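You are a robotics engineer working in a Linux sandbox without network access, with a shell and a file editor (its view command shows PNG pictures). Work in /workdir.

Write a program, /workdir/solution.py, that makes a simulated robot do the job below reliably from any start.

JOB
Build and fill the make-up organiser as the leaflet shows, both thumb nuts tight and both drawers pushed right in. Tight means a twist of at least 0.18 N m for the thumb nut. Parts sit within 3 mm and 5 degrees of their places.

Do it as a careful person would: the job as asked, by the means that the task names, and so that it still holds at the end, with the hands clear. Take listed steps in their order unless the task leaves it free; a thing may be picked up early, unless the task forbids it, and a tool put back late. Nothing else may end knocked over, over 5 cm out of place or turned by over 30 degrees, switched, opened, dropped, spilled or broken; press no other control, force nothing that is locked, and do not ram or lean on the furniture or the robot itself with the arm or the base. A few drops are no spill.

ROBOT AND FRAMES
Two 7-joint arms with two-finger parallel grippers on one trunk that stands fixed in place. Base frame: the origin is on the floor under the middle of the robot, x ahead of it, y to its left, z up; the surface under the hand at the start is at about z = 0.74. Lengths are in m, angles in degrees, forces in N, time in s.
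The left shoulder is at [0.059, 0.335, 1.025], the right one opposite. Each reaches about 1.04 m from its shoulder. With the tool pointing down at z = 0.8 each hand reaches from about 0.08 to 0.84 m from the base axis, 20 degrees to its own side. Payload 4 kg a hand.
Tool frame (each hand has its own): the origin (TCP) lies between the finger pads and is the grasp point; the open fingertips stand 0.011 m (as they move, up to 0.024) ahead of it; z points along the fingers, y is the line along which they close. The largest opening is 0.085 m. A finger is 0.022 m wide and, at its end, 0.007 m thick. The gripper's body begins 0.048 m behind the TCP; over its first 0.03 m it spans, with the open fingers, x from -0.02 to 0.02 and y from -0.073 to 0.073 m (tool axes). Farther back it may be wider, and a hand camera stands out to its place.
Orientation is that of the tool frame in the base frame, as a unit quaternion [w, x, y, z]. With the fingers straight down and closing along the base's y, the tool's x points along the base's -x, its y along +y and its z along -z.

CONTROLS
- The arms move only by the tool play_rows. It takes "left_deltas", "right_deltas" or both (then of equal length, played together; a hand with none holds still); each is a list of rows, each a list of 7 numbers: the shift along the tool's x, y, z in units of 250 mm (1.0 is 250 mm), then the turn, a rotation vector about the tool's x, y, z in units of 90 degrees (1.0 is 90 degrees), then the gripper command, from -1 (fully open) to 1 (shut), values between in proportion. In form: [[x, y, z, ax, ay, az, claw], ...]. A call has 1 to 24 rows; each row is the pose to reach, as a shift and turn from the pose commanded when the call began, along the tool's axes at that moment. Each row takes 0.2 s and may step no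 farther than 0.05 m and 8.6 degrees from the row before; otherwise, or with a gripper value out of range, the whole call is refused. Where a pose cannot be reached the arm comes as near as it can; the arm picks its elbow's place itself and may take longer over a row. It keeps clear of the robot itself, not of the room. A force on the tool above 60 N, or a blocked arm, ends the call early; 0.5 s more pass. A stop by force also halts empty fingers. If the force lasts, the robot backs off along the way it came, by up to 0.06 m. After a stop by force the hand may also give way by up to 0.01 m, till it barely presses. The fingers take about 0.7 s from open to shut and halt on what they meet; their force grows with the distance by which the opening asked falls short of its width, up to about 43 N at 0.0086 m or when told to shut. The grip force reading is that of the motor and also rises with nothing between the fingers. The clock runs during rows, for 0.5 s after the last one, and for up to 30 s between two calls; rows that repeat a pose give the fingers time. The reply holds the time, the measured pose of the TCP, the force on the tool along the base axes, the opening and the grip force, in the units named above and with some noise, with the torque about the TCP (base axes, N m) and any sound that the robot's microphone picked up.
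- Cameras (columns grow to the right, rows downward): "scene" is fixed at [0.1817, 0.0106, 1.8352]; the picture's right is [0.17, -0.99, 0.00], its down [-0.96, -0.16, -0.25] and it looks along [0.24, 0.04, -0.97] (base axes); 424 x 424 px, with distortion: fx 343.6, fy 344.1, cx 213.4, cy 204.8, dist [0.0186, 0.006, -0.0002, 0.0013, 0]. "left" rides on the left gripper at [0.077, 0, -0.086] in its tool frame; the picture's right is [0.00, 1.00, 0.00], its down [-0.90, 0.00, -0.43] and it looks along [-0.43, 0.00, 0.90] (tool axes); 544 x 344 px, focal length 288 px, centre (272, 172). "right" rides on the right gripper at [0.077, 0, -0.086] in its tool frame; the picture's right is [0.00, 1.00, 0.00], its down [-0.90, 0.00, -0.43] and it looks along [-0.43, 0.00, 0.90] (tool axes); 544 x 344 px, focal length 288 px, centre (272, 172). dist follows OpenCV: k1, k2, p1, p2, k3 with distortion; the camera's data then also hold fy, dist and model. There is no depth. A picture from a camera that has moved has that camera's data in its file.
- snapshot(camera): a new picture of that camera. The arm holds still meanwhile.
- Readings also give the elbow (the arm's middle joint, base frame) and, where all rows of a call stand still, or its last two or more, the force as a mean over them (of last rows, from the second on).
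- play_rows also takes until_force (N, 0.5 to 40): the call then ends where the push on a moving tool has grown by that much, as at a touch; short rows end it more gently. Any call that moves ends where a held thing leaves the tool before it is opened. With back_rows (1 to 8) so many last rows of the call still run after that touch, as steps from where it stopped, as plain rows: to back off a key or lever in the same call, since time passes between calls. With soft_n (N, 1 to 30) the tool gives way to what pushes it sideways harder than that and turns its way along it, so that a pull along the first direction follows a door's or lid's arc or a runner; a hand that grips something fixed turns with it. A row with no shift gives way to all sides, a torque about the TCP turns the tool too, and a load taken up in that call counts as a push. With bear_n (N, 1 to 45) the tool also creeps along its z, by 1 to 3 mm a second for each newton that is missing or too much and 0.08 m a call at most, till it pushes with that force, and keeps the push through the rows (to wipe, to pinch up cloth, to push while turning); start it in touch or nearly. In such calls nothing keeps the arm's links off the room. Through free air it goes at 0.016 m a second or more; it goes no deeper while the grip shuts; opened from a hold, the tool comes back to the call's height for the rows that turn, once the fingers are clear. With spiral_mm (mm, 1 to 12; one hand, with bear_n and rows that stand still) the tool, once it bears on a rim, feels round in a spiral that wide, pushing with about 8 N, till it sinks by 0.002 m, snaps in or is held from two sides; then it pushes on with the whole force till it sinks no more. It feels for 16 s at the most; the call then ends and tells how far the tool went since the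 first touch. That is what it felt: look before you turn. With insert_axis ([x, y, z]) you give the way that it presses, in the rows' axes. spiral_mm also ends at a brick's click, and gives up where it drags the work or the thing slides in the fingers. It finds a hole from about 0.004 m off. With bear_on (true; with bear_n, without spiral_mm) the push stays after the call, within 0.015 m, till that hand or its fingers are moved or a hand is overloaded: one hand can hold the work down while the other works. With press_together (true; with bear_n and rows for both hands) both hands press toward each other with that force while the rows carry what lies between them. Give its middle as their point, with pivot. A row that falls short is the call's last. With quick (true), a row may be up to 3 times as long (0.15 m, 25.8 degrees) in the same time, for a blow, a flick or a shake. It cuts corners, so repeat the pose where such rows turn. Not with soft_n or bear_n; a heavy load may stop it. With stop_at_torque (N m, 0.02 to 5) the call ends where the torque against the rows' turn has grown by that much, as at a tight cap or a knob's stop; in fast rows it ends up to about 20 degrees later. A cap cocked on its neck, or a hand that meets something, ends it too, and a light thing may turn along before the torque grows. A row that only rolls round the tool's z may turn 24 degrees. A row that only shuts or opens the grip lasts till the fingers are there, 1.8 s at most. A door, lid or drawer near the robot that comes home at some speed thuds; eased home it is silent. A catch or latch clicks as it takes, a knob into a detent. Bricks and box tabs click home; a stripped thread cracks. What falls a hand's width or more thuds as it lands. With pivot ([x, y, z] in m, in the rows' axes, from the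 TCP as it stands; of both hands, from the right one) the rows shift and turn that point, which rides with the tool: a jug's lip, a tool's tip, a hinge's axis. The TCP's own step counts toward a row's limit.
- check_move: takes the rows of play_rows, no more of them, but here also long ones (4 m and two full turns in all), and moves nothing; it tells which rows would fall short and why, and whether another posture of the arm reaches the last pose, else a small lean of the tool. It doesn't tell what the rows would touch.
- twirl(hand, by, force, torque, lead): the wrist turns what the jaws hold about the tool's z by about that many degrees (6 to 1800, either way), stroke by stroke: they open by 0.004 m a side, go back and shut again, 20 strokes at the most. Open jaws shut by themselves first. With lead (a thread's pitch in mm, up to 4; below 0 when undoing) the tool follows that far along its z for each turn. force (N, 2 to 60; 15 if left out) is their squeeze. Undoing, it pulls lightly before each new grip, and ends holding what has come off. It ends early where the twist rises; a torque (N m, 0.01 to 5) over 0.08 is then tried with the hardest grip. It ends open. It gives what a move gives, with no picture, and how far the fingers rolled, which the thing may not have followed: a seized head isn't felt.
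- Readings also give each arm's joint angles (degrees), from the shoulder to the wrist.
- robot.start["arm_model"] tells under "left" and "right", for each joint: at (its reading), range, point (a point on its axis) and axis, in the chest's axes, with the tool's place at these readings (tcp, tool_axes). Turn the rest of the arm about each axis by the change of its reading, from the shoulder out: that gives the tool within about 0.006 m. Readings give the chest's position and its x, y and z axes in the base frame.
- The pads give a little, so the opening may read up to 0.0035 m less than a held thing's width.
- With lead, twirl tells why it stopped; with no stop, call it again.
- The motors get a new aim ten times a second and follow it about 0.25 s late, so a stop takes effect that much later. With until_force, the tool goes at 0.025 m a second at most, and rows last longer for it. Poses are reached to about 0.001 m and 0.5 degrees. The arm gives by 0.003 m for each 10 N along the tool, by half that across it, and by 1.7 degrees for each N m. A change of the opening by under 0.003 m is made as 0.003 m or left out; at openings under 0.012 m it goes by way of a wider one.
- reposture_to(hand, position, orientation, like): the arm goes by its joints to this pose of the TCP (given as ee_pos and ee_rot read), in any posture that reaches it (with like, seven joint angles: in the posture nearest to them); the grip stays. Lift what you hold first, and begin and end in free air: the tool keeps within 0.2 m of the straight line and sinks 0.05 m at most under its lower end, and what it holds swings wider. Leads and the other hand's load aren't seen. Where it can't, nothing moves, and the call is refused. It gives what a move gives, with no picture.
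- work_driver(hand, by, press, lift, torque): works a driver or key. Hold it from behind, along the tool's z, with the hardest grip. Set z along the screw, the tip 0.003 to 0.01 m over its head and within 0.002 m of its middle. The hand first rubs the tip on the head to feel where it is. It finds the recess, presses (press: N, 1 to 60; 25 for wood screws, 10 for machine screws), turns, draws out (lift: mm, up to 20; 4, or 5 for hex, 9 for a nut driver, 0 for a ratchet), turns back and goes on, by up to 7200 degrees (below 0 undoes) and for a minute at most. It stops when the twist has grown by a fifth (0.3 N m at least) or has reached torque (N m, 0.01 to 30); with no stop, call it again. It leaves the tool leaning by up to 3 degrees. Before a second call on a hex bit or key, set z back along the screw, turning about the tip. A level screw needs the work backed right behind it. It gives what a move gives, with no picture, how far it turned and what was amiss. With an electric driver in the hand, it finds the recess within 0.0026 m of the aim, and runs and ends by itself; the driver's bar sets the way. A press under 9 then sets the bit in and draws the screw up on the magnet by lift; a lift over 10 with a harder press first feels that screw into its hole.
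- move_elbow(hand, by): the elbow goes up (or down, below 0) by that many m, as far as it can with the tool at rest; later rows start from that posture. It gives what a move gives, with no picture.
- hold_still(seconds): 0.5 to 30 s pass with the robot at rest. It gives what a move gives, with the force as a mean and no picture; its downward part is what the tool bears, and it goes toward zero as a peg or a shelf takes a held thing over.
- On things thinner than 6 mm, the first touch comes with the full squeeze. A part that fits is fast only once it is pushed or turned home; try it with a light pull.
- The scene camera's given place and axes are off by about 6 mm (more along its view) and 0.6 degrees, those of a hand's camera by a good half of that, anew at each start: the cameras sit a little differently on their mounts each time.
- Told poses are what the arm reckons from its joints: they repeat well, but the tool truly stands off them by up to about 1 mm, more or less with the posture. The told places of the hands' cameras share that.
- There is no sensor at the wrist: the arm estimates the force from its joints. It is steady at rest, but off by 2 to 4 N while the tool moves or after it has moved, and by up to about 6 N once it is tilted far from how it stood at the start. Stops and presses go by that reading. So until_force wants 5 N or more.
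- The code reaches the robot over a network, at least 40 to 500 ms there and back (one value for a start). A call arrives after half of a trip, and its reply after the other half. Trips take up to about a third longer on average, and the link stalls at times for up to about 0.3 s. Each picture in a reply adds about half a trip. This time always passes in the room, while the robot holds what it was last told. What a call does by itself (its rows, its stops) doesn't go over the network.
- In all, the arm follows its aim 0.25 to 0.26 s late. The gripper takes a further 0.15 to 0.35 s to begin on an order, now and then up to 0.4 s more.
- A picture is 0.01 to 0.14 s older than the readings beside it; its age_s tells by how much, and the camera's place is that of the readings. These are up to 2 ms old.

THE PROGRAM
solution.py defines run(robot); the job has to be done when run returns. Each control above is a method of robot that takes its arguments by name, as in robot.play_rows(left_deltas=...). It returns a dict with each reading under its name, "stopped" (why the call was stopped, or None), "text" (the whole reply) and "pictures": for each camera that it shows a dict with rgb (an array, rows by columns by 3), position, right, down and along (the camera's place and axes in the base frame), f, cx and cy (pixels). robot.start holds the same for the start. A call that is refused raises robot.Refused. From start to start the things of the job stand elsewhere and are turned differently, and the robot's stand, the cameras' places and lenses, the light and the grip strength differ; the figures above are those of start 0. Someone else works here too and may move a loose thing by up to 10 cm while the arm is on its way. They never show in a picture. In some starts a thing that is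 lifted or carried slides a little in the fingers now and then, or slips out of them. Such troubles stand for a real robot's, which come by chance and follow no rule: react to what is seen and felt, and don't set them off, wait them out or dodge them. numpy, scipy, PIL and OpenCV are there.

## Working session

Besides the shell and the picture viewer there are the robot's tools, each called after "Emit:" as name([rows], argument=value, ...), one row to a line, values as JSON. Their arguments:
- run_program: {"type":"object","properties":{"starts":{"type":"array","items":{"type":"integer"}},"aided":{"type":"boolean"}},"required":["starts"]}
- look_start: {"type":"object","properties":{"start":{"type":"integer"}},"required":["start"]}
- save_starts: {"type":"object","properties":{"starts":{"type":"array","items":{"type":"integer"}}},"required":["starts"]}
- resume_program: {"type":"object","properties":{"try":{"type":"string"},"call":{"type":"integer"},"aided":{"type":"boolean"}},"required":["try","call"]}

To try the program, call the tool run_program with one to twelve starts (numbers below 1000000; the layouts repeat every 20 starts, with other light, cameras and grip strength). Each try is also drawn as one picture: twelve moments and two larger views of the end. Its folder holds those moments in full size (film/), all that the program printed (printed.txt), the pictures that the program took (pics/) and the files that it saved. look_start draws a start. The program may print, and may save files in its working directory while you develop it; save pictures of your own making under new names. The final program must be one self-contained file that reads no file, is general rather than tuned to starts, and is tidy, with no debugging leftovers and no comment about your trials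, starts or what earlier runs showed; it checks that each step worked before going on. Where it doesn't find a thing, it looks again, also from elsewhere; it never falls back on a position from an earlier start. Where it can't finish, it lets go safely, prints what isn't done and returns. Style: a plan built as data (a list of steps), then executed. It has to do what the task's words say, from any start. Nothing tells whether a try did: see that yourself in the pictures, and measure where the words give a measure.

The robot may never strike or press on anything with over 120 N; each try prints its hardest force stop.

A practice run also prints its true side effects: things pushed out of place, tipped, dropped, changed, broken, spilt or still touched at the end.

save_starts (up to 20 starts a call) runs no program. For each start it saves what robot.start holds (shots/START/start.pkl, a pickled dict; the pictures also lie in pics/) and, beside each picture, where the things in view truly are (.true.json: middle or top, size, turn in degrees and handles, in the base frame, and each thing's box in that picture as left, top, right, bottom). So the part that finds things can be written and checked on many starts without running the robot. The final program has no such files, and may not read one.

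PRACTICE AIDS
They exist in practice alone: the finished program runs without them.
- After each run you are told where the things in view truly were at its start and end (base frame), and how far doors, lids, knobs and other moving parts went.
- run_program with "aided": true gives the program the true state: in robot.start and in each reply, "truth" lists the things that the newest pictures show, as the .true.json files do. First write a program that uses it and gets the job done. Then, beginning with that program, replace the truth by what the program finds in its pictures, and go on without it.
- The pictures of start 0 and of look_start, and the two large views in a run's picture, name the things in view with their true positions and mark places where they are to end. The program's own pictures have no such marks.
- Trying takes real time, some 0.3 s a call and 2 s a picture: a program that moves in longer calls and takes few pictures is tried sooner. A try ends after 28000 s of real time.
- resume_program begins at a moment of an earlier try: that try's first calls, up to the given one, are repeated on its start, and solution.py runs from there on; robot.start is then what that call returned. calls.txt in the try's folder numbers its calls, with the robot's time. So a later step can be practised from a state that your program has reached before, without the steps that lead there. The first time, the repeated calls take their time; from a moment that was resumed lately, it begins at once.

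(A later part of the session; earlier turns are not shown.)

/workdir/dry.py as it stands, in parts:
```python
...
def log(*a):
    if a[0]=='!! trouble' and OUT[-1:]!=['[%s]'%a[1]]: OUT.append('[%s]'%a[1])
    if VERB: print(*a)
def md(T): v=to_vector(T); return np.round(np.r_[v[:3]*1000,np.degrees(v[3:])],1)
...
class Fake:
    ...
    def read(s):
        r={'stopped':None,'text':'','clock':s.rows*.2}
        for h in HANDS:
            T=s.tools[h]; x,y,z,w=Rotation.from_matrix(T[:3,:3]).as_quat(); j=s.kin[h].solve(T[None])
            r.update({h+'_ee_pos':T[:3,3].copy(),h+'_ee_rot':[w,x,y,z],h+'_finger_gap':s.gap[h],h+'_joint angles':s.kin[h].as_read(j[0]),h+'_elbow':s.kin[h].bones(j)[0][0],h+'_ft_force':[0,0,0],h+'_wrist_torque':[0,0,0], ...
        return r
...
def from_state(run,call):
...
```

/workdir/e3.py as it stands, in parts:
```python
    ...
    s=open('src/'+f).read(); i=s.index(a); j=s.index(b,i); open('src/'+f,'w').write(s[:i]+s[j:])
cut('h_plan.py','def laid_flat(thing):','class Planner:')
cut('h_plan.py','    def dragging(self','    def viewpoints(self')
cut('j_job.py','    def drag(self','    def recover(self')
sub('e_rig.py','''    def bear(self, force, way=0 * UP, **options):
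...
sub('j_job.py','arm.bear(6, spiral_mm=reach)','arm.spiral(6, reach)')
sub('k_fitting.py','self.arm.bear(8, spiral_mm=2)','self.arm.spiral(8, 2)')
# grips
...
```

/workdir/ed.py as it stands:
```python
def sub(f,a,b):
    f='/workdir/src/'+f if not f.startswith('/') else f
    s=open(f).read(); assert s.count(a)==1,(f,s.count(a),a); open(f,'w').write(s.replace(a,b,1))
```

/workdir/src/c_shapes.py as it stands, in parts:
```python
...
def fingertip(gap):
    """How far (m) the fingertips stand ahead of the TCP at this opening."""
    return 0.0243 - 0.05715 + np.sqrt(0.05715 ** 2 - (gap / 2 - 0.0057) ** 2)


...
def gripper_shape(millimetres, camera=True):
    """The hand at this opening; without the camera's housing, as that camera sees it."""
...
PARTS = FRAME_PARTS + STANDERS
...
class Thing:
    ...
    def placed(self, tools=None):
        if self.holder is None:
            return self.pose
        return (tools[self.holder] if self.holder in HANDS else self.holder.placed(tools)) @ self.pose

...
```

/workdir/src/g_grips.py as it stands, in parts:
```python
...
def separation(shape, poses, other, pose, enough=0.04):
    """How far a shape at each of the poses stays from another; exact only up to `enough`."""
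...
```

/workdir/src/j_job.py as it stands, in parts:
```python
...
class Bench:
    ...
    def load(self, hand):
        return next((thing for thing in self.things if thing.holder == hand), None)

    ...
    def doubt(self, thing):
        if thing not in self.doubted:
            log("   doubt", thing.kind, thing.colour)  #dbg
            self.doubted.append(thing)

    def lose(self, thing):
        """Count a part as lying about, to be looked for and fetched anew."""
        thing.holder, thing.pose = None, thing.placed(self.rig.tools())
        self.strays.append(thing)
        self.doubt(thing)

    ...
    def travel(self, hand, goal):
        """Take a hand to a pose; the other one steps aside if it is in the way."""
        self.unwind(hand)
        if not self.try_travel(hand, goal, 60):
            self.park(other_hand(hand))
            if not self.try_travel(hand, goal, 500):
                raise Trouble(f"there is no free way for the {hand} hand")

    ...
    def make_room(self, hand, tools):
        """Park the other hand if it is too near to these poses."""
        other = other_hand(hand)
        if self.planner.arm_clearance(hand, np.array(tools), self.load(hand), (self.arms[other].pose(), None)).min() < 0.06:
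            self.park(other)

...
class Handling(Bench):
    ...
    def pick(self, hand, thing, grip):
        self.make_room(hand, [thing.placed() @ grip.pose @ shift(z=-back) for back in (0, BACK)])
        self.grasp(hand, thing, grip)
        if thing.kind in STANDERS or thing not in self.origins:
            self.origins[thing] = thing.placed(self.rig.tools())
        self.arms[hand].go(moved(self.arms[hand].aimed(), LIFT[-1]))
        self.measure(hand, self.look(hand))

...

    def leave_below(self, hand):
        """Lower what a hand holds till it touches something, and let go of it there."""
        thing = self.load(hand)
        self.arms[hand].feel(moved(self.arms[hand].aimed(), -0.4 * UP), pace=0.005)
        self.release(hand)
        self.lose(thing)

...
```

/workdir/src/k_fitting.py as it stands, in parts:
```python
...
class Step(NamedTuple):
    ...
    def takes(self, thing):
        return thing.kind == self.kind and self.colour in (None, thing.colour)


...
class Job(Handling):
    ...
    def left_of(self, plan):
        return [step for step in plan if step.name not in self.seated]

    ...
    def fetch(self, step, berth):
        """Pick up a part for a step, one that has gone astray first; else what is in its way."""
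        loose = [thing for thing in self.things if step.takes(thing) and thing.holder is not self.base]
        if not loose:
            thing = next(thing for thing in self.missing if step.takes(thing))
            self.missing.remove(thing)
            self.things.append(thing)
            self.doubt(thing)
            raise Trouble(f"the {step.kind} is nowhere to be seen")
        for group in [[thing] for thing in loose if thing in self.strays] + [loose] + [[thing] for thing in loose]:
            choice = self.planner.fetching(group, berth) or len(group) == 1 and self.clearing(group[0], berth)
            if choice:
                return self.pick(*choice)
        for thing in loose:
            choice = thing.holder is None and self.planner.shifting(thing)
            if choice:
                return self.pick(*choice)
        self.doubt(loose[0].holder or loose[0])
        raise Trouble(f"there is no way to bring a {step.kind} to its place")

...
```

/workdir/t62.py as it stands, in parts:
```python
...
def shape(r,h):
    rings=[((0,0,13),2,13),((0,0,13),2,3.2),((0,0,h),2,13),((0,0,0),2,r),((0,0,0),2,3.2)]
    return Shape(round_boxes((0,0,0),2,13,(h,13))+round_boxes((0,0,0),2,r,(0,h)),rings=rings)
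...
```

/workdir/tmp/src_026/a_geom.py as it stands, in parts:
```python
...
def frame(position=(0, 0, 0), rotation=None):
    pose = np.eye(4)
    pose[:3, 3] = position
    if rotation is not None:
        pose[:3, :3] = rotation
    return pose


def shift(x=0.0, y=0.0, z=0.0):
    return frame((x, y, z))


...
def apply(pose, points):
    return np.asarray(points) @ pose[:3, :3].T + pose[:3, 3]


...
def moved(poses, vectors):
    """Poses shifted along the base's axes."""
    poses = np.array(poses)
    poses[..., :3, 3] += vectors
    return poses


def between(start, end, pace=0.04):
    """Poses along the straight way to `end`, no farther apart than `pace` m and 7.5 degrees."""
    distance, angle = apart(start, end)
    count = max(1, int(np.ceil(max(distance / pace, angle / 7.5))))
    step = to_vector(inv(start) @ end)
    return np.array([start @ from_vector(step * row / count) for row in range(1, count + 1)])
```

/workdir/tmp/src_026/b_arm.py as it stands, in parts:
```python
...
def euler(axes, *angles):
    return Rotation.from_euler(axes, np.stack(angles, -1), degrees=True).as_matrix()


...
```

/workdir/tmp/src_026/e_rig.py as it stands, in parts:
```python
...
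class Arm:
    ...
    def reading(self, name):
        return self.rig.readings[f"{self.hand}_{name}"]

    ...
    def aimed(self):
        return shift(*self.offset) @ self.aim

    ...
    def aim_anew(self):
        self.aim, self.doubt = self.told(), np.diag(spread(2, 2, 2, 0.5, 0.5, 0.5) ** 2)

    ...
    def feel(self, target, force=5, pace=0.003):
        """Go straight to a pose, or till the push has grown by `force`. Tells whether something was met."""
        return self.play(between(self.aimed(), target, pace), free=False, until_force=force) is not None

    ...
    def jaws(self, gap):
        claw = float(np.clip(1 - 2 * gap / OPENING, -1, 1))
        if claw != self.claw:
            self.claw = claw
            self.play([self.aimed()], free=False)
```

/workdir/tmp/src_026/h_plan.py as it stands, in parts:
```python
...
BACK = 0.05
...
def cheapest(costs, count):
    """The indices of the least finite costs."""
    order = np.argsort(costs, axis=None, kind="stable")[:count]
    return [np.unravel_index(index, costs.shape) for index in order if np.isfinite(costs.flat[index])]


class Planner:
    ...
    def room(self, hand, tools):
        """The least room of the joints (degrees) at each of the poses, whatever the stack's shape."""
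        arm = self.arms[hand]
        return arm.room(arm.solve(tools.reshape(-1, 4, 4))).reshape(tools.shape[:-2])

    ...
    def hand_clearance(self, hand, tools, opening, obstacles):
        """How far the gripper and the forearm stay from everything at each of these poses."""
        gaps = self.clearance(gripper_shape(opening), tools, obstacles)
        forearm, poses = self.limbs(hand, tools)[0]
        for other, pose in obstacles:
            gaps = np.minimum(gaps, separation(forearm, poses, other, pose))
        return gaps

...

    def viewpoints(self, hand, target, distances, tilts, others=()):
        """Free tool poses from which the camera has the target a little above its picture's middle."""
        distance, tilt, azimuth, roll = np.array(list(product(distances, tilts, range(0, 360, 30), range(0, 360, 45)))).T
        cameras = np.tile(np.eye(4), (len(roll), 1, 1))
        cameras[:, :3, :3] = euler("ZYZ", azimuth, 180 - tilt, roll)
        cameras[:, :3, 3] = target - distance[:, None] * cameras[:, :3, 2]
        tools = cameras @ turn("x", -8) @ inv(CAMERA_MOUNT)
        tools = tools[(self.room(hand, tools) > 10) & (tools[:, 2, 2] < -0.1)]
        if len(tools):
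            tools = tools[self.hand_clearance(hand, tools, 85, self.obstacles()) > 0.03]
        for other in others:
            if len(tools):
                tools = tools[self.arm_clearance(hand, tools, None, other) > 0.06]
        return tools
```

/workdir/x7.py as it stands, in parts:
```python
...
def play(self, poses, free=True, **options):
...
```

```bash
cd /workdir && cat > t75.py <<'EOF'
import sys; sys.argv=[sys.argv[0]]+sys.argv[1:]
exec(open('dry.py').read().split("if __name__")[0])
for a in sys.argv[1:]:
    job=from_state(*a.split(':'))
    step=job.left_of(PLAN)[0]; print(a,step.name)
    for t in job.things:
        if t.holder is None and t.kind in PARTS: print('  ',t.kind,t.colour,md(inv(job.base.pose)@t.pose), np.round((inv(job.base.pose)@t.pose)[:3,2],2))
    print('base',md(job.base.pose), job.base.shape.low, job.base.shape.high)
EOF
OMP_NUM_THREADS=1 python t75.py 028_start15:1044 028_start12:421; sed -n 1,130p src/c_shapes.py
```

```text
028_start15:1044 orange lipstick
   lipstick orange [ 10.1 -81.   -5.2  69.4 -70.3 -70.2] [-1.    0.02 -0.01]
   lipstick black [-313.8  180.9  -14.9    0.1   -0.5  118.7] [-0.   -0.01  1.  ]
base [669.7 -39.3 755.4  -0.4  -0.2  85.7] [-0.17 -0.07 -0.01] [0.17 0.07 0.06]
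028_start12:421 deck
   deck cherry [ -31.9  -81.6    2.1   -0.    59.7 -169.8] [ 0.   -0.63  0.78]
   cup purple [421.8 -53.2 -14.7  -0.1  -0.1 -41.5] [-0.  0.  1.]
   cup purple [ 115.9 -142.4  -14.9    0.    -0.2 -135.7] [-0.  0.  1.]
   drawer green [-181.7 -185.7  -15.1    0.    -0.2 -148.3] [-0.  0.  1.]
   drawer green [-432.4   13.9  -15.8   -0.    -0.1  -88.2] [-0.  0.  1.]
   lipstick red [ 364.5 -201.2  -14.5   -0.1   -0.1  -72.6] [-0.  0.  1.]
   lipstick orange [ 359.2 -155.5  -14.6   -0.    -0.1  -88.3] [-0.  0.  1.]
   nut gold [ 442.  -233.1  -14.4   -0.1    0.2  178.9] [-0.  0.  1.]
   nut gold [ 360.3 -253.7  -14.4   -0.1    0.2  178.6] [-0.  0.  1.]
   lipstick black [ 427.  -169.2  -14.5   -0.    -0.1  -87.6] [-0.  0.  1.]
base [598.2 194.8 755.3   0.1  -0.  -88.8] [-0.17 -0.07 -0.01] [0.17 0.07 0.06]


# ---------------------------------------------------------------- the parts (sizes in mm)

OUTLINE = 1000


class Shape:
    """A part as boxes that it fills, and as points on the edges that show in pictures.

    A line or ring on a rim also names the way in which the face beside it looks: seen from behind that, it is an
    outline. Marks are rings on a face, which don't show from behind.
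    """

    def __init__(self, boxes, lines=(), rings=(), rods=(), marks=()):
        self.boxes = np.array(boxes, float).reshape(-1, 3, 2) * MM
        self.low, self.high = self.boxes[:, :, 0].min(0), self.boxes[:, :, 1].max(0)
        self.bounds = np.stack([self.low, self.high], 1)[None]
        self.corners = np.array(list(product(*self.bounds[0])))
        self.middle, self.radius = (self.low + self.high) / 2, np.linalg.norm(self.high - self.low) / 2
        self.rods = list(rods)
        self.lines = list(lines)  #dbg
        points, tangents, groups = [np.zeros((0, 3))], [np.zeros((0, 3))], [np.zeros(0, int)]
        self.faces = np.zeros((OUTLINE, 3))
        for start, end, *face in lines:
            self.faces[len(groups)] = face or 0
            start, end = np.array(start, float), np.array(end, float)
            length = np.linalg.norm(end - start)
            count = int(np.clip(length / 2, 2, 12 + length / 8))
            along = np.linspace(1.4, length - 1.4, count) / length
            points.append(start + along[:, None] * (end - start))
            tangents.append(np.tile((end - start) / length, (count, 1)))
            groups.append(np.full(count, len(groups)))
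        self.first_mark = 100 + 8 * (len(groups) + len(rings))
        for centre, axis, radius, *face in [*rings, *marks]:
            first, second = np.eye(3)[(axis + 1) % 3], np.eye(3)[(axis + 2) % 3]
            count = 4 * int(np.clip(radius, 3, 20))
            angle = (np.arange(count)[:, None] + 0.5) * 2 * np.pi / count
            points.append(centre + radius * (np.cos(angle) * first + np.sin(angle) * second))
            tangents.append(np.cos(angle) * second - np.sin(angle) * first)
            groups.append(100 + 8 * len(groups) + np.arange(count) * 4 // count)
            self.faces[groups[-1]] = face or 0
        self.points = np.vstack(points) * MM
        self.tangents = np.vstack(tangents)
        self.groups = np.concatenate(groups)

    def edges(self, eye):
        """Edge points, their directions and the edge that each is on, with the rods' outlines from `eye`.

        A rod that only rounds off a corner names the quarter in which it shows.
        """
        outline = ((eye - self.points) * self.faces[self.groups]).sum(1) < 0
        shown = ~outline | (self.groups < self.first_mark)
        points, tangents, groups = [self.points[shown]], [self.tangents[shown]], [(self.groups + OUTLINE * outline)[shown]]
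        for index, (start, end, radius, *quarter) in enumerate(self.rods):
            start, end = np.array(start) * MM, np.array(end) * MM
            axis = unit(end - start)
            toward = (eye - start) - (eye - start) @ axis * axis
            lean = radius * MM / max(np.linalg.norm(toward), 1e-6)
            if lean > 0.4:
                continue
            spine = start + np.linspace(0.12, 0.88, 8)[:, None] * (end - start)
            for side in (-1, 1):
                out = lean * unit(toward) + side * np.sqrt(1 - lean ** 2) * np.cross(axis, unit(toward))
                if quarter and (out * quarter < 0).any():
                    continue
                points.append(spine + radius * MM * out)
                tangents.append(np.tile(axis, (8, 1)))
                groups.append(np.full(8, 2 * OUTLINE + 4 * index + side))
        return np.vstack(points), np.vstack(tangents), np.concatenate(groups)

    def surface(self, pitch=0.006):
        """Points all over the part's boxes."""
        clouds = []
        for box in self.boxes:
            axes = [np.linspace(low, high, max(2, int(np.ceil((high - low) / pitch)) + 1)) for low, high in box]
            cloud = np.stack(np.meshgrid(*axes), -1).reshape(-1, 3)
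            clouds.append(cloud[((cloud == box[:, 0]) | (cloud == box[:, 1])).any(1)])
        return np.vstack(clouds)


def span(middle, width):
    return middle - width / 2, middle + width / 2


def loop(corners):
    return list(zip(corners, corners[1:] + corners[:1]))


def level_loop(x, y, width, depth, z, inset=0.0):
    """The four sides of a level rectangle, less `inset` at each rounded corner."""
    (x0, x1), (y0, y1) = span(x, width), span(y, depth)
    return ([((x0 + inset, side, z), (x1 - inset, side, z)) for side in (y0, y1)]
            + [((side, y0 + inset, z), (side, y1 - inset, z)) for side in (x0, x1)])


def sheet(outline, axis, thickness):
    """The edges of a sheet that stands across `axis`, cut to an outline of (along, z) corners."""
    def place(corner, across):
        return (across, *corner) if axis == 0 else (corner[0], across, corner[1])
    faces = [[place(corner, side * thickness / 2) for corner in outline] for side in (-1, 1)]
    return loop(faces[0]) + loop(faces[1]) + list(zip(*faces))


def round_boxes(centre, axis, radius, extent, angles=(20, 45, 70)):
    """Boxes that fill most of a cylinder."""
    boxes = []
    for angle in np.radians(angles):
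        box = [extent] * 3
        box[(axis + 1) % 3] = span(centre[(axis + 1) % 3], 2 * radius * np.cos(angle))
        box[(axis + 2) % 3] = span(centre[(axis + 2) % 3], 2 * radius * np.sin(angle))
        boxes.append(box)
    return boxes


SHEET = 5.0
WALL_X = (-129.0, -43.0, 43.0, 129.0)
TAB_Y = (-35.0, 30.0)
TAB_DEPTH = 7.0
DECK_Y = -31.0
DECK_Z = 40.0
DIVIDER_Y, MIRROR_Y = 8.0, 52.0
WALL_TOP = 75.0
STUD_X, STUD_TOP = 152.0, 57.0
WELL_X = (-27.0, 0.0, 27.0)
BASE_TOP = 16.0
SLOT = (5.5, 20.5)
WELL, WELL_DEPTH = 19.4, 8.0
DRAWER = (79.0, 58.0, 38.0)
KNOB_Z, KNOB_LENGTH = 20.0, 15.0
```

```bash
cd /workdir && ls runs | sed 's/_.*//' | uniq -c | tr '\n' ';'; echo; for r in 019 020 021 022 023 025 026; do for d in runs/${r}_*; do [ -f $d/log.txt ] && { grep -q DROP $d/log.txt || echo "$(basename $d): $(grep -a '!! trouble' $d/log.txt | sed 's/.*trouble //' | cut -c1-70 | tr '\n' '|' | cut -c1-230)"; }; done; done 2>/dev/null | grep -v ': $'; cat ev.sh lg.sh
```

```text
      1 002;      1 003;      1 004;      1 005;      1 006;      1 007;      1 008;     10 009;     10 010;      1 011;      1 012;      1 013;      1 014;      1 015;      1 016;      1 017;      1 018;      2 019;      6 020;      9 021;      8 022;     12 023;     12 024;      1 025;     12 026;      1 027;     10 028;
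019_start1: the nut isn't where it was|
019_start6: the fingers met something on their way to the drawer|there is no way to bring a drawer to its place|there is no way to bring a drawer to its place|there is no way to bring a drawer to its place|there is no way to bring a drawer to
020_start12: the drawer 2 doesn't sit in its place|the drawer can't be brought to its place in this grip|the drawer can't be brought to its place in this grip|the drawer can't be brought to its place in this grip|the drawer can't be brought to
020_start15: the right arm was stopped: stopped in row 3 (right hand): the held thi|the right arm was stopped: stopped in row 12 (right hand): the held th|the right arm was stopped: stopped in row 7 (right hand): the held thi|
020_start17: the deck doesn't go over the far stud|
020_start2: the drawer 1 doesn't sit in its place|the drawer can't be brought to its place in this grip|the drawer can't be brought to its place in this grip|the drawer can't be brought to its place in this grip|the drawer can't be brought to
021_start14: the lipstick is nowhere to be seen|the lipstick is nowhere to be seen|the lipstick is nowhere to be seen|the lipstick is nowhere to be seen|the lipstick is nowhere to be seen|the lipstick is nowhere to be seen|the lipstick is nowh
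021_start3: the right arm was stopped: stopped in row 3 (right hand): the held thi|
022_start20: drawer 1 sticks|drawer 1 sticks|
022_start21: the nut isn't where it was|
022_start25: the fingers met something on their way to the mirror|the fingers met something on their way to the mirror|the fingers met something on their way to the mirror|the fingers met something on their way to the mirror|the fingers met so
022_start27: the right arm was stopped: stopped in row 13 (right hand): the held th|
022_start34: the nut isn't where it was|the red lipstick doesn't go in|the red lipstick doesn't go in|the red lipstick doesn't go in|
022_start38: the nut isn't where it was|the fingers met something on their way to the drawer|the left arm was stopped: stopped in row 8 (left hand): the held thing|the drawer isn't where it was|
022_start39: the mirror panel doesn't go in|wall 1 doesn't stand as it was put|the fingers didn't close on the wall|there is no way to bring a wall to its place|there is no way to bring a wall to its place|there is no way to bring a wall to it
023_start23: the deck has left the fingers|the right arm was stopped: stopped in row 4 (right hand): the held thi|
023_start26: the right arm was stopped: stopped in row 16 (right hand): the held th|
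023_start28: the nut isn't where it was|the nut isn't where it was|the nut isn't where it was|the nut isn't where it was|the nut isn't where it was|the nut isn't where it was|the nut isn't where it was|the nut isn't where it was|the nut isn't 
023_start30: the right arm was stopped: stopped in row 10 (right hand): the held th|
023_start32: the left arm was stopped: stopped in row 13 (left hand): the held thin|there is no way to bring a divider to its place|there is no way to bring a divider to its place|there is no way to bring a divider to its place|there is no way
023_start35: the nut isn't where it was|
023_start45: the right arm was stopped: stopped in row 5 (right hand): the held thi|there is no way to bring a cup to its place|there is no way to bring a cup to its place|there is no way to bring a cup to its place|there is no way to bring a 
023_start59: the nut isn't where it was|
025_start2: the deck has left the fingers|there is no way to bring a deck to its place|there is no way to bring a deck to its place|there is no way to bring a deck to its place|there is no way to bring a deck to its place|
026_start60: the left arm was stopped: stopped in row 5 (left hand): the held thing|the drawer isn't where it was|
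026_start61: the nut isn't where it was|
026_start64: the nut isn't where it was|the right arm was stopped: stopped in row 11 (right hand): the held th|
026_start65: the left arm was stopped: stopped in row 19 (left hand): the held thin|the drawer has turned in the fingers|
026_start66: the left arm was stopped: stopped in row 7 (left hand): the held thing|the right arm was stopped: stopped in row 10 (right hand): the held th|the fingers met something on their way to the lipstick|the fingers met something on thei
026_start68: the right arm was stopped: stopped in row 9 (right hand): the held thi|the right arm was stopped: stopped in row 15 (right hand): the held th|
026_start69: the right arm was stopped: stopped in row 6 (right hand): the held thi|the right arm was stopped: stopped in row 11 (right hand): the held th|
#!/bin/bash
# ev.sh RUN...: notable events (RUN = 024 or 024_start1)
for r in "$@"; do if [ -d runs/$r ]; then ds=runs/$r; else ds=$(ls -d runs/${r}_*); fi; for d in $ds; do echo "#### $d $(grep -c spiral $d/log.txt) spirals; $(grep checkpoint $d/log.txt | tail -1)"; grep -E "${P:-!!|doubt|refind|still there|slide\?|short|thud|crack|sound|Error|left the|heard}" $d/log.txt | sed -e 's/  */ /g' -e 's/\[ /[/g' | cut -c1-${W:-170} | uniq -c -f1 | sed -e 's/^ *1 //' -e 's/^ *//' | head -${N:-14}; done; done
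#!/bin/bash
# lg.sh RUN [from-pattern]
if [ -d runs/$1 ]; then d=runs/$1; else d=$(ls -d runs/$1* | head -1); fi
cat $d/log.txt | sed -n "/${2:-.}/,\$p" | grep -v 'note play_rows .*force on the tool changed' | grep -v 'note move_elbow' | sed -e 's/  */ /g' -e 's/\[ /[/g' | cut -c1-${W:-230} | head -${N:-60}
```

```bash
cd /workdir && cat x8.py exp_main.py; cat src/a_geom.py | sed -n 1,94p; sed -n 130,225p src/c_shapes.py
```

```text
EFFORT = 30
def script(job):
    job.recover()
    last = globals().get('pick_step', lambda job: job.left_of(PLAN)[0])(job)
    try: job.carry_out([s for s in PLAN if s.name in job.seated] + [last]); print('done', last.name)
    except Trouble as e: log('!! FAILED', e); print(last.name, repr(e))
    job.stand_down()
def pick_step(job):
    t = job.doubted[0] if job.doubted else job.strays[-1]
    return next(s for s in job.left_of(PLAN) if s.takes(t))
def make_job(robot):
    state = pickle.loads(zlib.decompress(base64.b64decode(STATE)))
    state = min(state, key=lambda s: sum(np.linalg.norm(s['arms'][h][1][:3, 3] - robot.start[h + '_ee_pos']) for h in HANDS)) if state else None
    if state: robot.start.update(state['model'])
    DEV['model'] = {k: robot.start[k] for k in ('arm_model', 'chest position')}
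    job = DEV['job'] = Job(robot)
    if state:
        DEV['calls'] = state['call']
        job.things += [Thing(k, p, c) for k, c, p, h in state['things']]
        for t, (k, c, p, h) in zip(job.things, state['things']): t.holder = job.things[h] if isinstance(h, int) else h
        job.base = job.things[0]; job.planner.level = job.base.pose[2, 3] - .016; job.rig.mounts.update(state['mounts'])
        for h, (o, aim, claw) in state['arms'].items(): a = job.arms[h]; a.offset, a.aim, a.claw = o, aim, claw
        e = state['extra']; job.planner.area = e['area']; job.seated = {k: Fitting(job, 'left', p, job.things[i], inv(at(*p.seat)) @ job.things[i].pose) for k, i in e['seated'].items() for p in PLAN if p.name == k}; job.strays = [job.things[i] for i in e.get('strays', []) if i is not None]
        if 'doubted' in e: job.holds = {h: Hold(Grip(*g), p) for h, (g, p, s) in e['holds'].items()}; job.doubted = [job.things[i] for i in e['doubted']]
        if e.get('fitting'):
            h, n, i, sym, cams = e['fitting']; job.fitting = Fitting(job, h, next(s for s in PLAN if s.name == n), job.things[i], sym); job.fitting.cameras = cams
        job.origins = {job.things[i]: p for i, p in e.get('origins', {}).items() if i is not None}
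    return job
def script(job):
    globals().get('prepare', id)(job)
    job.recover()
    if job.base is None: job.survey(STOCK)
    try:
        job.carry_out(PLAN)
        checkpoint(job, 'end')
    except Trouble as e:
        log(traceback.format_exc()); print(job.left_of(PLAN)[0].name, repr(e))
    job.stand_down()
def run(robot):
    job = make_job(robot)
    try: script(job)
    except Exception as e:
        log(traceback.format_exc()); print(repr(e))
    save()
from collections import Counter
from contextlib import suppress
from functools import lru_cache
from itertools import product
from typing import NamedTuple, Sequence

import cv2
import numpy as np
from scipy.spatial.transform import Rotation

MM = 0.001
HANDS = ("left", "right")
TABLE = 0.74
UP = np.array([0.0, 0.0, 1.0])


# ---------------------------------------------------------------- geometry

def rot(axis, degrees):
    return Rotation.from_euler(axis, degrees, degrees=True).as_matrix()


def frame(position=(0, 0, 0), rotation=None):
    pose = np.eye(4)
    pose[:3, 3] = position
    if rotation is not None:
        pose[:3, :3] = rotation
    return pose


def shift(x=0.0, y=0.0, z=0.0):
    return frame((x, y, z))


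def at(x, y, z):
    """A shift given in mm."""
    return shift(x * MM, y * MM, z * MM)


def turn(axis, degrees):
    return frame(rotation=rot(axis, degrees))


def flat(x, y, z, yaw):
    return frame((x, y, z), rot("z", yaw))


def inv(pose):
    return np.linalg.inv(pose)


def apply(pose, points):
    return np.asarray(points) @ pose[:3, :3].T + pose[:3, 3]


def from_vector(vector):
    return frame(vector[:3], cv2.Rodrigues(np.array(vector[3:], float))[0])


def to_vector(pose):
    return np.r_[pose[:3, 3], Rotation.from_matrix(pose[:3, :3]).as_rotvec()]


def yaw_of(pose):
    return np.degrees(np.arctan2(pose[1, 0], pose[0, 0]))


def wrap(degrees, period=360.0):
    return (degrees + period / 2) % period - period / 2


def apart(a, b):
    """Distance (m) and angle (degrees) between two poses."""
    step = to_vector(inv(a) @ b)
    return np.linalg.norm(step[:3]), np.degrees(np.linalg.norm(step[3:]))


def unit(vector):
    return vector / (np.linalg.norm(vector, axis=-1, keepdims=True) + 1e-12)


def moved(poses, vectors):
    """Poses shifted along the base's axes."""
    poses = np.array(poses)
    poses[..., :3, 3] += vectors
    return poses


def between(start, end, pace=0.04):
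    """Poses along the straight way to `end`, no farther apart than `pace` m and 7.5 degrees."""
    distance, angle = apart(start, end)
    count = max(1, int(np.ceil(max(distance / pace, angle / 7.5))))
    step = to_vector(inv(start) @ end)
    return np.array([start @ from_vector(step * row / count) for row in range(1, count + 1)])
KNOB_Z, KNOB_LENGTH = 20.0, 15.0
CUP = (78.0, 36.0, 98.0)
CORNER = 5.0
LIPSTICK = (18.0, 18.0, 82.0)
NUT_RADIUS, NUT_HEIGHT = 13.0, 13.0


def base_shape():
    lines = level_loop(0, 0, 340, 140, 0)
    for x in WALL_X:
        for y in TAB_Y:
            lines += level_loop(x, y, *SLOT, 0)
    for x in WELL_X:
        lines += level_loop(x, DECK_Y, WELL, WELL, 0)
    boxes, rods = [[(-170, 170), (-70, 70), (-8, 0)]], []
    for x in (-STUD_X, STUD_X):
        boxes += round_boxes((x, DECK_Y, 0), 2, 8, (0, DECK_Z)) + [[span(x, 4), span(DECK_Y, 4), (DECK_Z, STUD_TOP)]]
        rods += [((x, DECK_Y, 4), (x, DECK_Y, DECK_Z), 7.8), ((x, DECK_Y, 46), (x, DECK_Y, STUD_TOP - 1), 2.9)]
    return Shape(boxes, lines, rods=rods)


def wall_shape():
    front, step, rear, low, top, notch = -60, -2, 62, DECK_Z, WALL_TOP, WALL_TOP / 2
    outline = [(front, 0)]
    for y in TAB_Y:
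        outline += [(y - 10, 0), (y - 10, -TAB_DEPTH), (y + 10, -TAB_DEPTH), (y + 10, 0)]
    outline += [(rear, 0), (rear, top)]
    for y in (MIRROR_Y, DIVIDER_Y):
        outline += [(y + 2.85, top), (y + 2.85, notch), (y - 2.85, notch), (y - 2.85, top)]
    outline += [(step, top), (step, low), (DECK_Y + 10, low), (DECK_Y + 10, low + 4.6),
                (DECK_Y - 10, low + 4.6), (DECK_Y - 10, low), (front, low)]
    pieces = [((front, rear), (0, notch)), ((front, step), (notch, low)), (span(DECK_Y, 20), (low, low + 4.6)),
              ((step, DIVIDER_Y - 3), (notch, top)), ((DIVIDER_Y + 3, MIRROR_Y - 3), (notch, top)),
              ((MIRROR_Y + 3, rear), (notch, top))] + [(span(y, 20), (-TAB_DEPTH, 0)) for y in TAB_Y]
    return Shape([[span(0, SHEET), y, z] for y, z in pieces], sheet(outline, 0, SHEET))


def panel_shape(disc):
    top, notch = WALL_TOP, WALL_TOP / 2
    outline, cuts = [(-142, top), (-142, 0)], [-142]
    for x in WALL_X:
        outline += [(x - 3, 0), (x - 3, notch), (x + 3, notch), (x + 3, 0)]
        cuts += [x - 3, x + 3]
    outline += [(142, 0), (142, top)]
    cuts += [142]
    across = span(0, SHEET)
    boxes = [[(-142, 142), across, (notch, top)]] + [[x, across, (0, notch)] for x in zip(cuts[::2], cuts[1::2])]
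    lines = [(start, end, 0, start[1] + end[1], 0) for start, end in sheet(outline, 1, SHEET)]
    if not disc:
        return Shape(boxes, lines)
    boxes += round_boxes((0, 0, 123), 1, 55, across, range(12, 79, 11))
    rims, glass = [((0, y, 123), 1, 55.0, 0, y, 0) for y in across], ((0, -3.8, 126), 1, 49.85, 0, -1, 0)
    return Shape(boxes, lines, rims, marks=[glass])


def deck_shape():
    lines = level_loop(0, 0, 336, 57, SHEET)
    for x in WALL_X:
        lines += level_loop(x, 0, *SLOT, SHEET)
    for x in WELL_X:
        lines += level_loop(x, 0, WELL, WELL, SHEET)
    for x in (-STUD_X, STUD_X):
        lines += level_loop(x, 0, 6.6, 6.6, SHEET)
    return Shape([[(-168, 168), (-28.5, 28.5), (0, SHEET)]], lines)


def tub_shape(size, side, knob):
    width, depth, height = size
    lines = [(start, end, *sign * unit(np.add(start, end) * (1, 1, 0))) for sign, less, inset in ((1, 0, 4), (-1, 2 * side, 3))
             for start, end in level_loop(0, 0, width - less, depth - less, height - 0.6, inset)]
    lines += level_loop(0, 0, width, depth, 0.6, 4)
    boxes = [[span(0, width - 3), span(0, depth - 3), (0, side)]]
    for sign in (-1, 1):
        boxes += [[span(sign * (width - side) / 2, side), span(0, depth - 2 * CORNER), (0, height)],
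                  [span(0, width - 2 * CORNER), span(sign * (depth - side) / 2, side), (0, height)]]
    rods, rings = [], []
    for x, y in product((-1, 1), (-1, 1)):
        boxes.append([span(x * (width / 2 - 3.6), 4), span(y * (depth / 2 - 3.6), 4), (0, height)])
        axis = (x * (width / 2 - CORNER), y * (depth / 2 - CORNER))
        rods.append(((*axis, 0), (*axis, height), CORNER, (x, y, 0)))
    if knob:
        ends = (-depth / 2 - KNOB_LENGTH, -depth / 2)
        boxes += round_boxes((0, 0, KNOB_Z), 1, 7, ends)
        rods.append(((0, ends[0], KNOB_Z), (0, ends[1], KNOB_Z), 7.3))
        rings.append(((0, ends[0], KNOB_Z), 1, 7.3))
    return Shape(boxes, lines, rings, rods)


def lipstick_shape():
    width, _, height = LIPSTICK
    sides = span(0, width - 0.3)
    lines = [line for z in (height - 0.25, 0.25) for line in level_loop(0, 0, width - 0.5, width - 0.5, z, 1)]
    lines += [((x, y, 0), (x, y, height)) for x, y in product(sides, sides)]
    return Shape([[span(0, width - 0.6), span(0, width - 0.6), (0, height)]], lines)
```

```bash
cd /workdir && rm -rf tmp/src_028 && cp -r src tmp/src_028 && cat > /tmp/e2.py <<'EOF'
from ed import sub
sub('h_plan.py','''    def viewpoints(self, hand''','''    def dragging(self, thing):
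        """Which hand can press its shut fingers on a part and draw it into the open, from which pose, by which shift; or None."""
        pose, obstacles = thing.placed(), self.obstacles(thing)
        middle, shares = apply(pose, thing.shape.middle), np.linspace(0, 1, 7)[:, None]
        pulls = np.array([rot("z", yaw) @ (length, 0, 0) for length, yaw in product((0.03, 0.06), range(0, 360, 30))])
        costs = []
        for pull in pulls:
            gaps = np.min([separation(thing.shape, moved([pose] * 7, shares * pull), *pair) for pair in obstacles], 0)
            inside = cv2.pointPolygonTest(self.area, tuple(middle[:2] + pull[:2]), True)
            free = gaps.min() > min(gaps[0], 0.003) - 0.001
            costs.append(0.1 * np.linalg.norm(pull) - min(gaps[-1], 0.03) - min(inside, 0) if free else np.inf)
        touches = []
        for lean, spin in product((0, 15, 30), range(0, 360, 30)):
            line = moved([frame(middle, rot("z", spin) @ rot("y", 180 - lean))] * 150, np.outer(np.arange(150, 0, -1), MM * UP))
            line = moved(line, -fingertip(0) * line[0, :3, 2] - 0.03 * UP)
            touches.append(line[(separation(gripper_shape(0), line, thing.shape, pose) < 0).argmax()])
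        for index, in cheapest(np.array(costs), 8):
            tools = np.array([moved([touch] * 8, np.vstack([BACK * UP, shares * pulls[index]])) for touch in touches])
            rooms = np.array([np.minimum(self.room(hand, tools).min(1), 20) for hand in HANDS])
            for side, which in cheapest(np.where(rooms > 3, tools[:, 0, 2, 2] - rooms / 200, np.inf), rooms.size):
                if self.hand_clearance(HANDS[side], tools[which], 0, obstacles).min() > 0.0015:
                    return HANDS[side], touches[which], pulls[index]
        return None

    def viewpoints(self, hand''')
sub('j_job.py','''    def leave_below(self, hand):''','''    def drag(self, thing, hand, touch, pull):
        """Draw a part out of a place where it can't be gripped, with the shut fingers pressed on it."""
        arm = self.arms[hand]
        arm.jaws(0)
        self.make_room(hand, [touch])
        self.travel(hand, moved(touch, BACK * UP))
        log("   drag", thing.kind, hand, md(touch), np.round(pull * 1000))  #dbg
        if arm.feel(moved(touch, -0.008 * UP)):
            arm.play(between(arm.aimed(), moved(arm.aimed(), pull), 0.003), free=False, bear_n=8)
            arm.aim_anew()
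        log("   dragged", md(arm.pose()), arm.reading("ft_force"))  #dbg
        self.lose(thing)
        arm.go(moved(arm.aimed(), BACK * UP))

    def leave_below(self, hand):''')
sub('k_fitting.py','''            if choice:
                return self.pick(*choice)
        self.doubt(loose[0].holder or loose[0])
''','''            if choice:
                return self.pick(*choice)
            choice = thing.holder is None and self.planner.dragging(thing)
            if choice:
                return self.drag(thing, *choice)
        self.doubt(loose[0].holder or loose[0])
''')
EOF
PYTHONPATH=/workdir python /tmp/e2.py; cat > t76.py <<'EOF'
exec(open('dry.py').read().split("if __name__")[0])
for a in sys.argv[1:]:
    job=from_state(*a.split(':'))
    step=job.left_of(PLAN)[0]; t=[t for t in job.things if step.takes(t) and t.holder is None][0]; t0=time.time()
    r=job.planner.dragging(t); print(a,step.name, r and (r[0], md(inv(job.base.pose)@r[1]), r[2]@job.base.pose[:3,:3]*1000), time.time()-t0)
EOF
OMP_NUM_THREADS=1 python t76.py 028_start15:1044 028_start12:421; ls runs/028_start15; head -3 runs/028_start15/calls.txt; grep -n "028" -r runs/028_start15/calls.txt | head -2
```

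```text
028_start15:1044 orange lipstick None 0.5454516410827637
028_start12:421 deck ('left', array([-31.9, -83.1,  41.1,  91.5, 154.9,  -0.1]), array([-29.99,   0.61,  -0.03])) 0.0943000316619873
calls.log
calls.txt
film
film.png
log.txt
pics
printed.txt
shots.pkl
solution.py
states.pkl
1 4.9 s play_rows
2 10.4 s reposture_to
3 14.1 s play_rows
777:777 2028.7 s play_rows
1028:1028 2469.5 s play_rows
```

```bash
cd /workdir && cat > t76.py <<'EOF'
exec(open('dry.py').read().split("if __name__")[0])
job=from_state('028_start15','1044'); P=job.planner
step=job.left_of(PLAN)[0]; thing=[t for t in job.things if step.takes(t) and t.holder is None][0]
pose, obstacles = thing.placed(), P.obstacles(thing)
middle, shares = apply(pose, thing.shape.middle), np.linspace(0, 1, 7)[:, None]
print(middle, md(inv(job.base.pose)@shift(*middle)))
for t in job.things:
    if t is not thing:
        g=separation(thing.shape,pose[None],t.shape,t.placed())[0]
        if g<.04: print(t.kind,round(g*1000,1))
pulls = np.array([rot("z", yaw) @ (length, 0, 0) for length, yaw in product((0.03,), range(0, 360, 30))])
for pull in pulls:
    gaps = np.min([separation(thing.shape, moved([pose] * 7, shares * pull), *pair) for pair in obstacles], 0)
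    print(pull*1000,gaps*1000,cv2.pointPolygonTest(P.area, tuple(middle[:2] + pull[:2]), True))
for lean, spin in product((0, 15, 30), range(0, 360, 60)):
    line = moved([frame(middle, rot("z", spin) @ rot("y", 180 - lean))] * 150, np.outer(np.arange(150, 0, -1), MM * UP))
    line = moved(line, -fingertip(0) * line[0, :3, 2] - 0.03 * UP)
    T=line[(separation(gripper_shape(0), line, thing.shape, pose) < 0).argmax()]
    print(lean,spin,md(T)[:3],[ (round(P.room(h,T[None])[0]), round(1000*P.hand_clearance(h,T[None],0,obstacles)[0],1)) for h in HANDS])
EOF
OMP_NUM_THREADS=1 python t76.py; sed -n 1,62p src/b_arm.py
```

```text
[ 0.75 -0.08  0.75] [-30.9 -80.1  -5.5   0.4   0.2 -85.7]
base 0.6
deck 38.6
leaflet 36.7
wall 11.2
wall 30.2
drawer 36.2
drawer 14.0
lipstick 31.6
[30.  0.  0.] [ 0.6   5.58 10.57 15.55 16.76 11.77  6.89] 0.011028124085872953
[25.98 15.    0.  ] [ 0.6   4.72  8.85 12.98 17.11 15.8  11.62] 0.01326009651585376
[15.   25.98  0.  ] [ 0.6   2.76  4.92  7.09  9.25 11.42 13.58] 0.02287704905808618
[ 0. 30.  0.] [ 0.6   0.22 -0.16 -0.54 -0.92 -1.3  -1.68] 0.037302034436968286
[-15.    25.98   0.  ] [  0.6   -2.23  -5.05  -7.87 -10.69 -11.69 -11.72] 0.05266998017463918
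[-25.98  15.     0.  ] [  0.6   -3.91  -8.42 -11.65 -11.69 -11.72 -11.76] 0.06486293043459167
[-30.   0.   0.] [  0.6   -4.39  -9.38 -11.65 -11.68 -11.71 -11.74] 0.07061392712580424
[-25.98 -15.     0.  ] [  0.6   -3.53  -7.66 -11.61 -11.63 -11.65 -11.68] 0.06838189200687461
[-15.   -25.98   0.  ] [  0.6   -1.57  -3.73  -5.9   -8.06 -10.23 -11.57] 0.058764998657816904
[ -0. -30.   0.] [0.6  0.97 1.35 1.73 2.11 2.49 2.87] 0.04433995408576009
[ 15.   -25.98   0.  ] [ 0.6   3.42  6.24  9.06 11.88 14.7  17.52] 0.028972067541263906
[ 25.98 -15.     0.  ] [ 0.6   5.1   9.61 14.12 18.62 14.42  9.96] 0.01677905808813671
0 0 [747.3 -76.1 782.5] [(-4, np.float64(-0.2)), (-4, np.float64(-0.2))]
0 60 [747.3 -76.1 782.5] [(-4, np.float64(-7.8)), (-4, np.float64(-7.8))]
0 120 [747.3 -76.1 782.5] [(-4, np.float64(-5.4)), (-4, np.float64(-5.4))]
0 180 [747.3 -76.1 782.5] [(-4, np.float64(-0.2)), (-4, np.float64(-0.2))]
0 240 [747.3 -76.1 782.5] [(-4, np.float64(-7.8)), (-4, np.float64(-7.8))]
0 300 [747.3 -76.1 782.5] [(-4, np.float64(-5.4)), (-4, np.float64(-5.4))]
15 0 [741.1 -76.1 784.6] [(4, np.float64(-7.5)), (10, np.float64(-7.5))]
15 60 [744.2 -81.5 784.6] [(-4, np.float64(-18.3)), (20, np.float64(-18.3))]
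15 120 [750.4 -81.5 784.6] [(-4, np.float64(-0.9)), (-4, np.float64(-0.9))]
15 180 [753.5 -76.1 784.6] [(-4, np.float64(-22.7)), (-4, np.float64(-22.7))]
15 240 [750.4 -70.7 784.6] [(-4, np.float64(-1.7)), (-4, np.float64(-1.7))]
15 300 [744.2 -70.7 784.6] [(4, np.float64(-13.1)), (5, np.float64(-13.1))]
30 0 [735.3 -76.1 785.2] [(22, np.float64(-30.3)), (12, np.float64(-30.3))]
30 60 [741.3 -86.5 785.2] [(-4, np.float64(-17.4)), (27, np.float64(-17.4))]
30 120 [753.3 -86.5 785.2] [(-7, np.float64(-8.0)), (-4, np.float64(-8.0))]
30 180 [759.3 -76.1 785.2] [(-7, np.float64(-52.6)), (-8, np.float64(-52.6))]
30 240 [753.3 -65.7 785.2] [(-4, np.float64(-2.6)), (-5, np.float64(-2.6))]
30 300 [741.3 -65.7 785.2] [(22, np.float64(-26.5)), (6, np.float64(-26.5))]


# ---------------------------------------------------------------- the arms

CAMERA_MOUNT = frame((0.077, 0.0, -0.086), rot("y", -25.5) @ rot("z", 90))
OPENING = 0.085


def euler(axes, *angles):
    return Rotation.from_euler(axes, np.stack(angles, -1), degrees=True).as_matrix()


class Kinematics:
    """An arm as shoulder, elbow and wrist, with the elbow up: enough to tell what it reaches, and how.

    Its joints are pan, lift, elbow, roll, bend and spin, in degrees. Poses and joints come in stacks.
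    """

    LOW = np.array([-110, -40, 9, -110, 12, -163])
    HIGH = np.array([110, 110, 138, 110, 112, 163])

    def __init__(self, start, hand):
        model = start["arm_model"][hand]
        points = np.array(model["point"])
        self.sign = 1 if hand == "left" else -1
        self.shoulder = np.array(start["chest position"]) + [points[0, 0], points[0, 1], points[1, 2]]
        self.upper = np.linalg.norm(points[3] - points[1])
        self.fore = np.linalg.norm(points[5] - points[3])
        self.hand = np.linalg.norm(np.array(model["tcp"]) - points[5])

    def solve(self, poses):
        x, y, z = (poses[:, :3, 3] - self.hand * poses[:, :3, 2] - self.shoulder).T
        cosine = (x * x + y * y + z * z - self.upper ** 2 - self.fore ** 2) / (2 * self.upper * self.fore)
        elbow = np.arccos(np.clip(cosine, -1, 1))
        lift = np.arctan2(np.hypot(x, y), z) - np.arctan2(np.sin(elbow), self.upper / self.fore + np.cos(elbow))
        pan, lift, elbow = np.degrees([np.arctan2(y, x), lift, elbow])
        wrist = euler("ZY", pan, lift + elbow).transpose(0, 2, 1) @ poses[:, :3, :3] * (-1, -1, 1)
        roll, bend, spin = np.degrees([np.arctan2(wrist[:, 1, 2], wrist[:, 0, 2]), np.arccos(np.clip(wrist[:, 2, 2], -1, 1)),
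                                       np.arctan2(wrist[:, 2, 1], -wrist[:, 2, 0])])
        return np.stack([pan, lift, elbow, roll, bend, spin], 1)

    def room(self, joints):
        """How many degrees are left to the nearest joint's stop; those of a stretching elbow count half."""
        return np.minimum((joints - self.LOW) * (1, 1, 0.5, 1, 1, 1), self.HIGH - joints).min(1)

    def bones(self, joints):
        """The places of the elbow and the wrist."""
        pan, lift, elbow = joints.T[:3]
        middle = self.shoulder + self.upper * euler("ZY", pan, lift)[:, :, 2]
        return middle, middle + self.fore * euler("ZY", pan, lift + elbow)[:, :, 2]

    def forward(self, joints):
        pan, lift, elbow, roll, bend, spin = joints.T
        poses = np.tile(np.eye(4), (len(joints), 1, 1))
        poses[:, :3, :3] = euler("ZY", pan, lift + elbow) @ euler("ZYZ", roll, bend, spin + 180)
        poses[:, :3, 3] = self.bones(joints)[1] + self.hand * poses[:, :3, 2]
        return poses

    def as_read(self, joints):
        """One set of joints as the arm's seven readings."""
        pan, lift, elbow, roll, bend, spin = joints
        return [float(angle) for angle in (-self.sign * pan, lift, 0, elbow, self.sign * roll, bend, self.sign * spin)]
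```

```bash
cd /workdir && cat > /tmp/e3.py <<'EOF'
from ed import sub
s=open('/workdir/src/h_plan.py').read()
a=s.index('        touches = []\n'); b=s.index('    def viewpoints(self, hand')
s=s[:a]+'''        azimuth, lean, spin = np.array(list(product(range(0, 360, 15), (1, 15, 30, 45), range(0, 360, 45)))).T
        touches = np.tile(shift(*middle + 0.12 * UP), (len(spin), 1, 1))
        touches[:, :3, :3] = euler("ZYZ", azimuth, 180 - lean, spin)
        touches = touches @ shift(z=-fingertip(0))
        for _ in range(12):
            touches = moved(touches, -np.outer(separation(gripper_shape(0), touches, thing.shape, pose), UP))
        for index, in cheapest(np.array(costs), 8):
            tools = np.stack([moved(touches, step) for step in (BACK * UP, *shares[::2] * pulls[index])], 1)
            rooms = np.array([np.minimum(self.room(hand, tools).min(1), 20) for hand in HANDS])
            for side, hand in enumerate(HANDS):
                gaps = self.hand_clearance(hand, tools.reshape(-1, 4, 4), 0, obstacles).reshape(len(tools), -1).min(1)
                rooms[side] = np.where(gaps > 0.0015, np.minimum(rooms[side], 2 + gaps / MM), 0)
            for side, which in cheapest(np.where(rooms > 3, lean / 5 - rooms, np.inf), 1):
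                return HANDS[side], touches[which], pulls[index]
        return None

'''+s[b:]
open('/workdir/src/h_plan.py','w').write(s)
EOF
PYTHONPATH=/workdir python /tmp/e3.py; cat > t76.py <<'EOF'
exec(open('dry.py').read().split("if __name__")[0])
for a in sys.argv[1:]:
    job=from_state(*a.split(':'))
    step=job.left_of(PLAN)[0]; t=[t for t in job.things if step.takes(t) and t.holder is None][0]; t0=time.time()
    r=job.planner.dragging(t); print(a,step.name, r and (r[0], md(inv(job.base.pose)@r[1]), r[1][:3,2], r[2]@job.base.pose[:3,:3]*1000), time.time()-t0)
EOF
OMP_NUM_THREADS=1 python t76.py 028_start15:1044 028_start12:421
```

```text
028_start15:1044 orange lipstick None 10.934230327606201
028_start12:421 deck ('left', array([ -31.9,  -83.5,   40.1, -128.2, -125.6,   -1.1]), array([ 0.02, -0.  , -1.  ]), array([-29.99,   0.61,  -0.03])) 0.8229005336761475
```

```bash
cd /workdir && cat > t77.py <<'EOF'
exec(open('dry.py').read().split("if __name__")[0])
job=from_state('028_start15','1044'); self=job.planner
step=job.left_of(PLAN)[0]; thing=[t for t in job.things if step.takes(t) and t.holder is None][0]
pose, obstacles = thing.placed(), self.obstacles(thing)
middle = apply(pose, thing.shape.middle)
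azimuth, lean, spin = np.array(list(product(range(0, 360, 10), (1, 15, 30, 45,60), range(0, 360, 15)))).T
touches = np.tile(shift(*middle + 0.12 * UP), (len(spin), 1, 1))
touches[:, :3, :3] = euler("ZYZ", azimuth, 180 - lean, spin)
touches = touches @ shift(z=-fingertip(0))
for _ in range(12):
    touches = moved(touches, -np.outer(separation(gripper_shape(0), touches, thing.shape, pose), UP))
for h in HANDS:
    r=self.room(h,touches); g=self.hand_clearance(h,touches,0,obstacles)*1000
    i=np.argsort(-np.minimum(r,g))[:5]; print(h,[(azimuth[k],lean[k],spin[k],round(r[k],1),round(g[k],1)) for k in i])
EOF
OMP_NUM_THREADS=1 python t77.py | sed 's/np.int64//g; s/np.float64//g'; python - <<'EOF'
import pickle,glob,numpy as np
for n in range(20):
    w=pickle.load(open(f'/workdir/tmp/world{n}.pkl','rb')); p=w[0][2]; print(n,np.round(p[:2,3],2),round(np.degrees(np.arctan2(p[1,0],p[0,0]))),end=' | ')
EOF
```

```text
left [((270), (30), (105), (3.4), (-1.9)), ((270), (30), (90), (3.4), (-2.0)), ((270), (30), (120), (3.4), (-3.2)), ((270), (45), (105), (11.2), (-3.6)), ((270), (30), (270), (-3.7), (-2.0))]
right [((100), (30), (255), (6.3), (2.8)), ((100), (30), (75), (5.6), (2.8)), ((100), (45), (240), (3.1), (2.8)), ((100), (15), (270), (5.3), (2.3)), ((100), (15), (285), (5.3), (1.4))]
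0 [0.52 0.15] -72 | 1 [0.6  0.08] 105 | 2 [0.53 0.05] -90 | 3 [ 0.59 -0.02] -104 | 4 [0.47 0.21] -83 | 5 [0.65 0.17] -68 | 6 [0.69 0.13] -82 | 7 [ 0.49 -0.  ] 93 | 8 [0.6  0.06] -103 | 9 [0.52 0.07] -99 | 10 [0.57 0.11] -93 | 11 [0.47 0.16] -95 | 12 [0.6  0.19] -89 | 13 [0.52 0.11] -83 | 14 [0.58 0.09] -89 | 15 [ 0.67 -0.04] 85 | 16 [0.56 0.08] -95 | 17 [0.46 0.04] -93 | 18 [0.57 0.03] -93 | 19 [0.61 0.15] -102 | 
```

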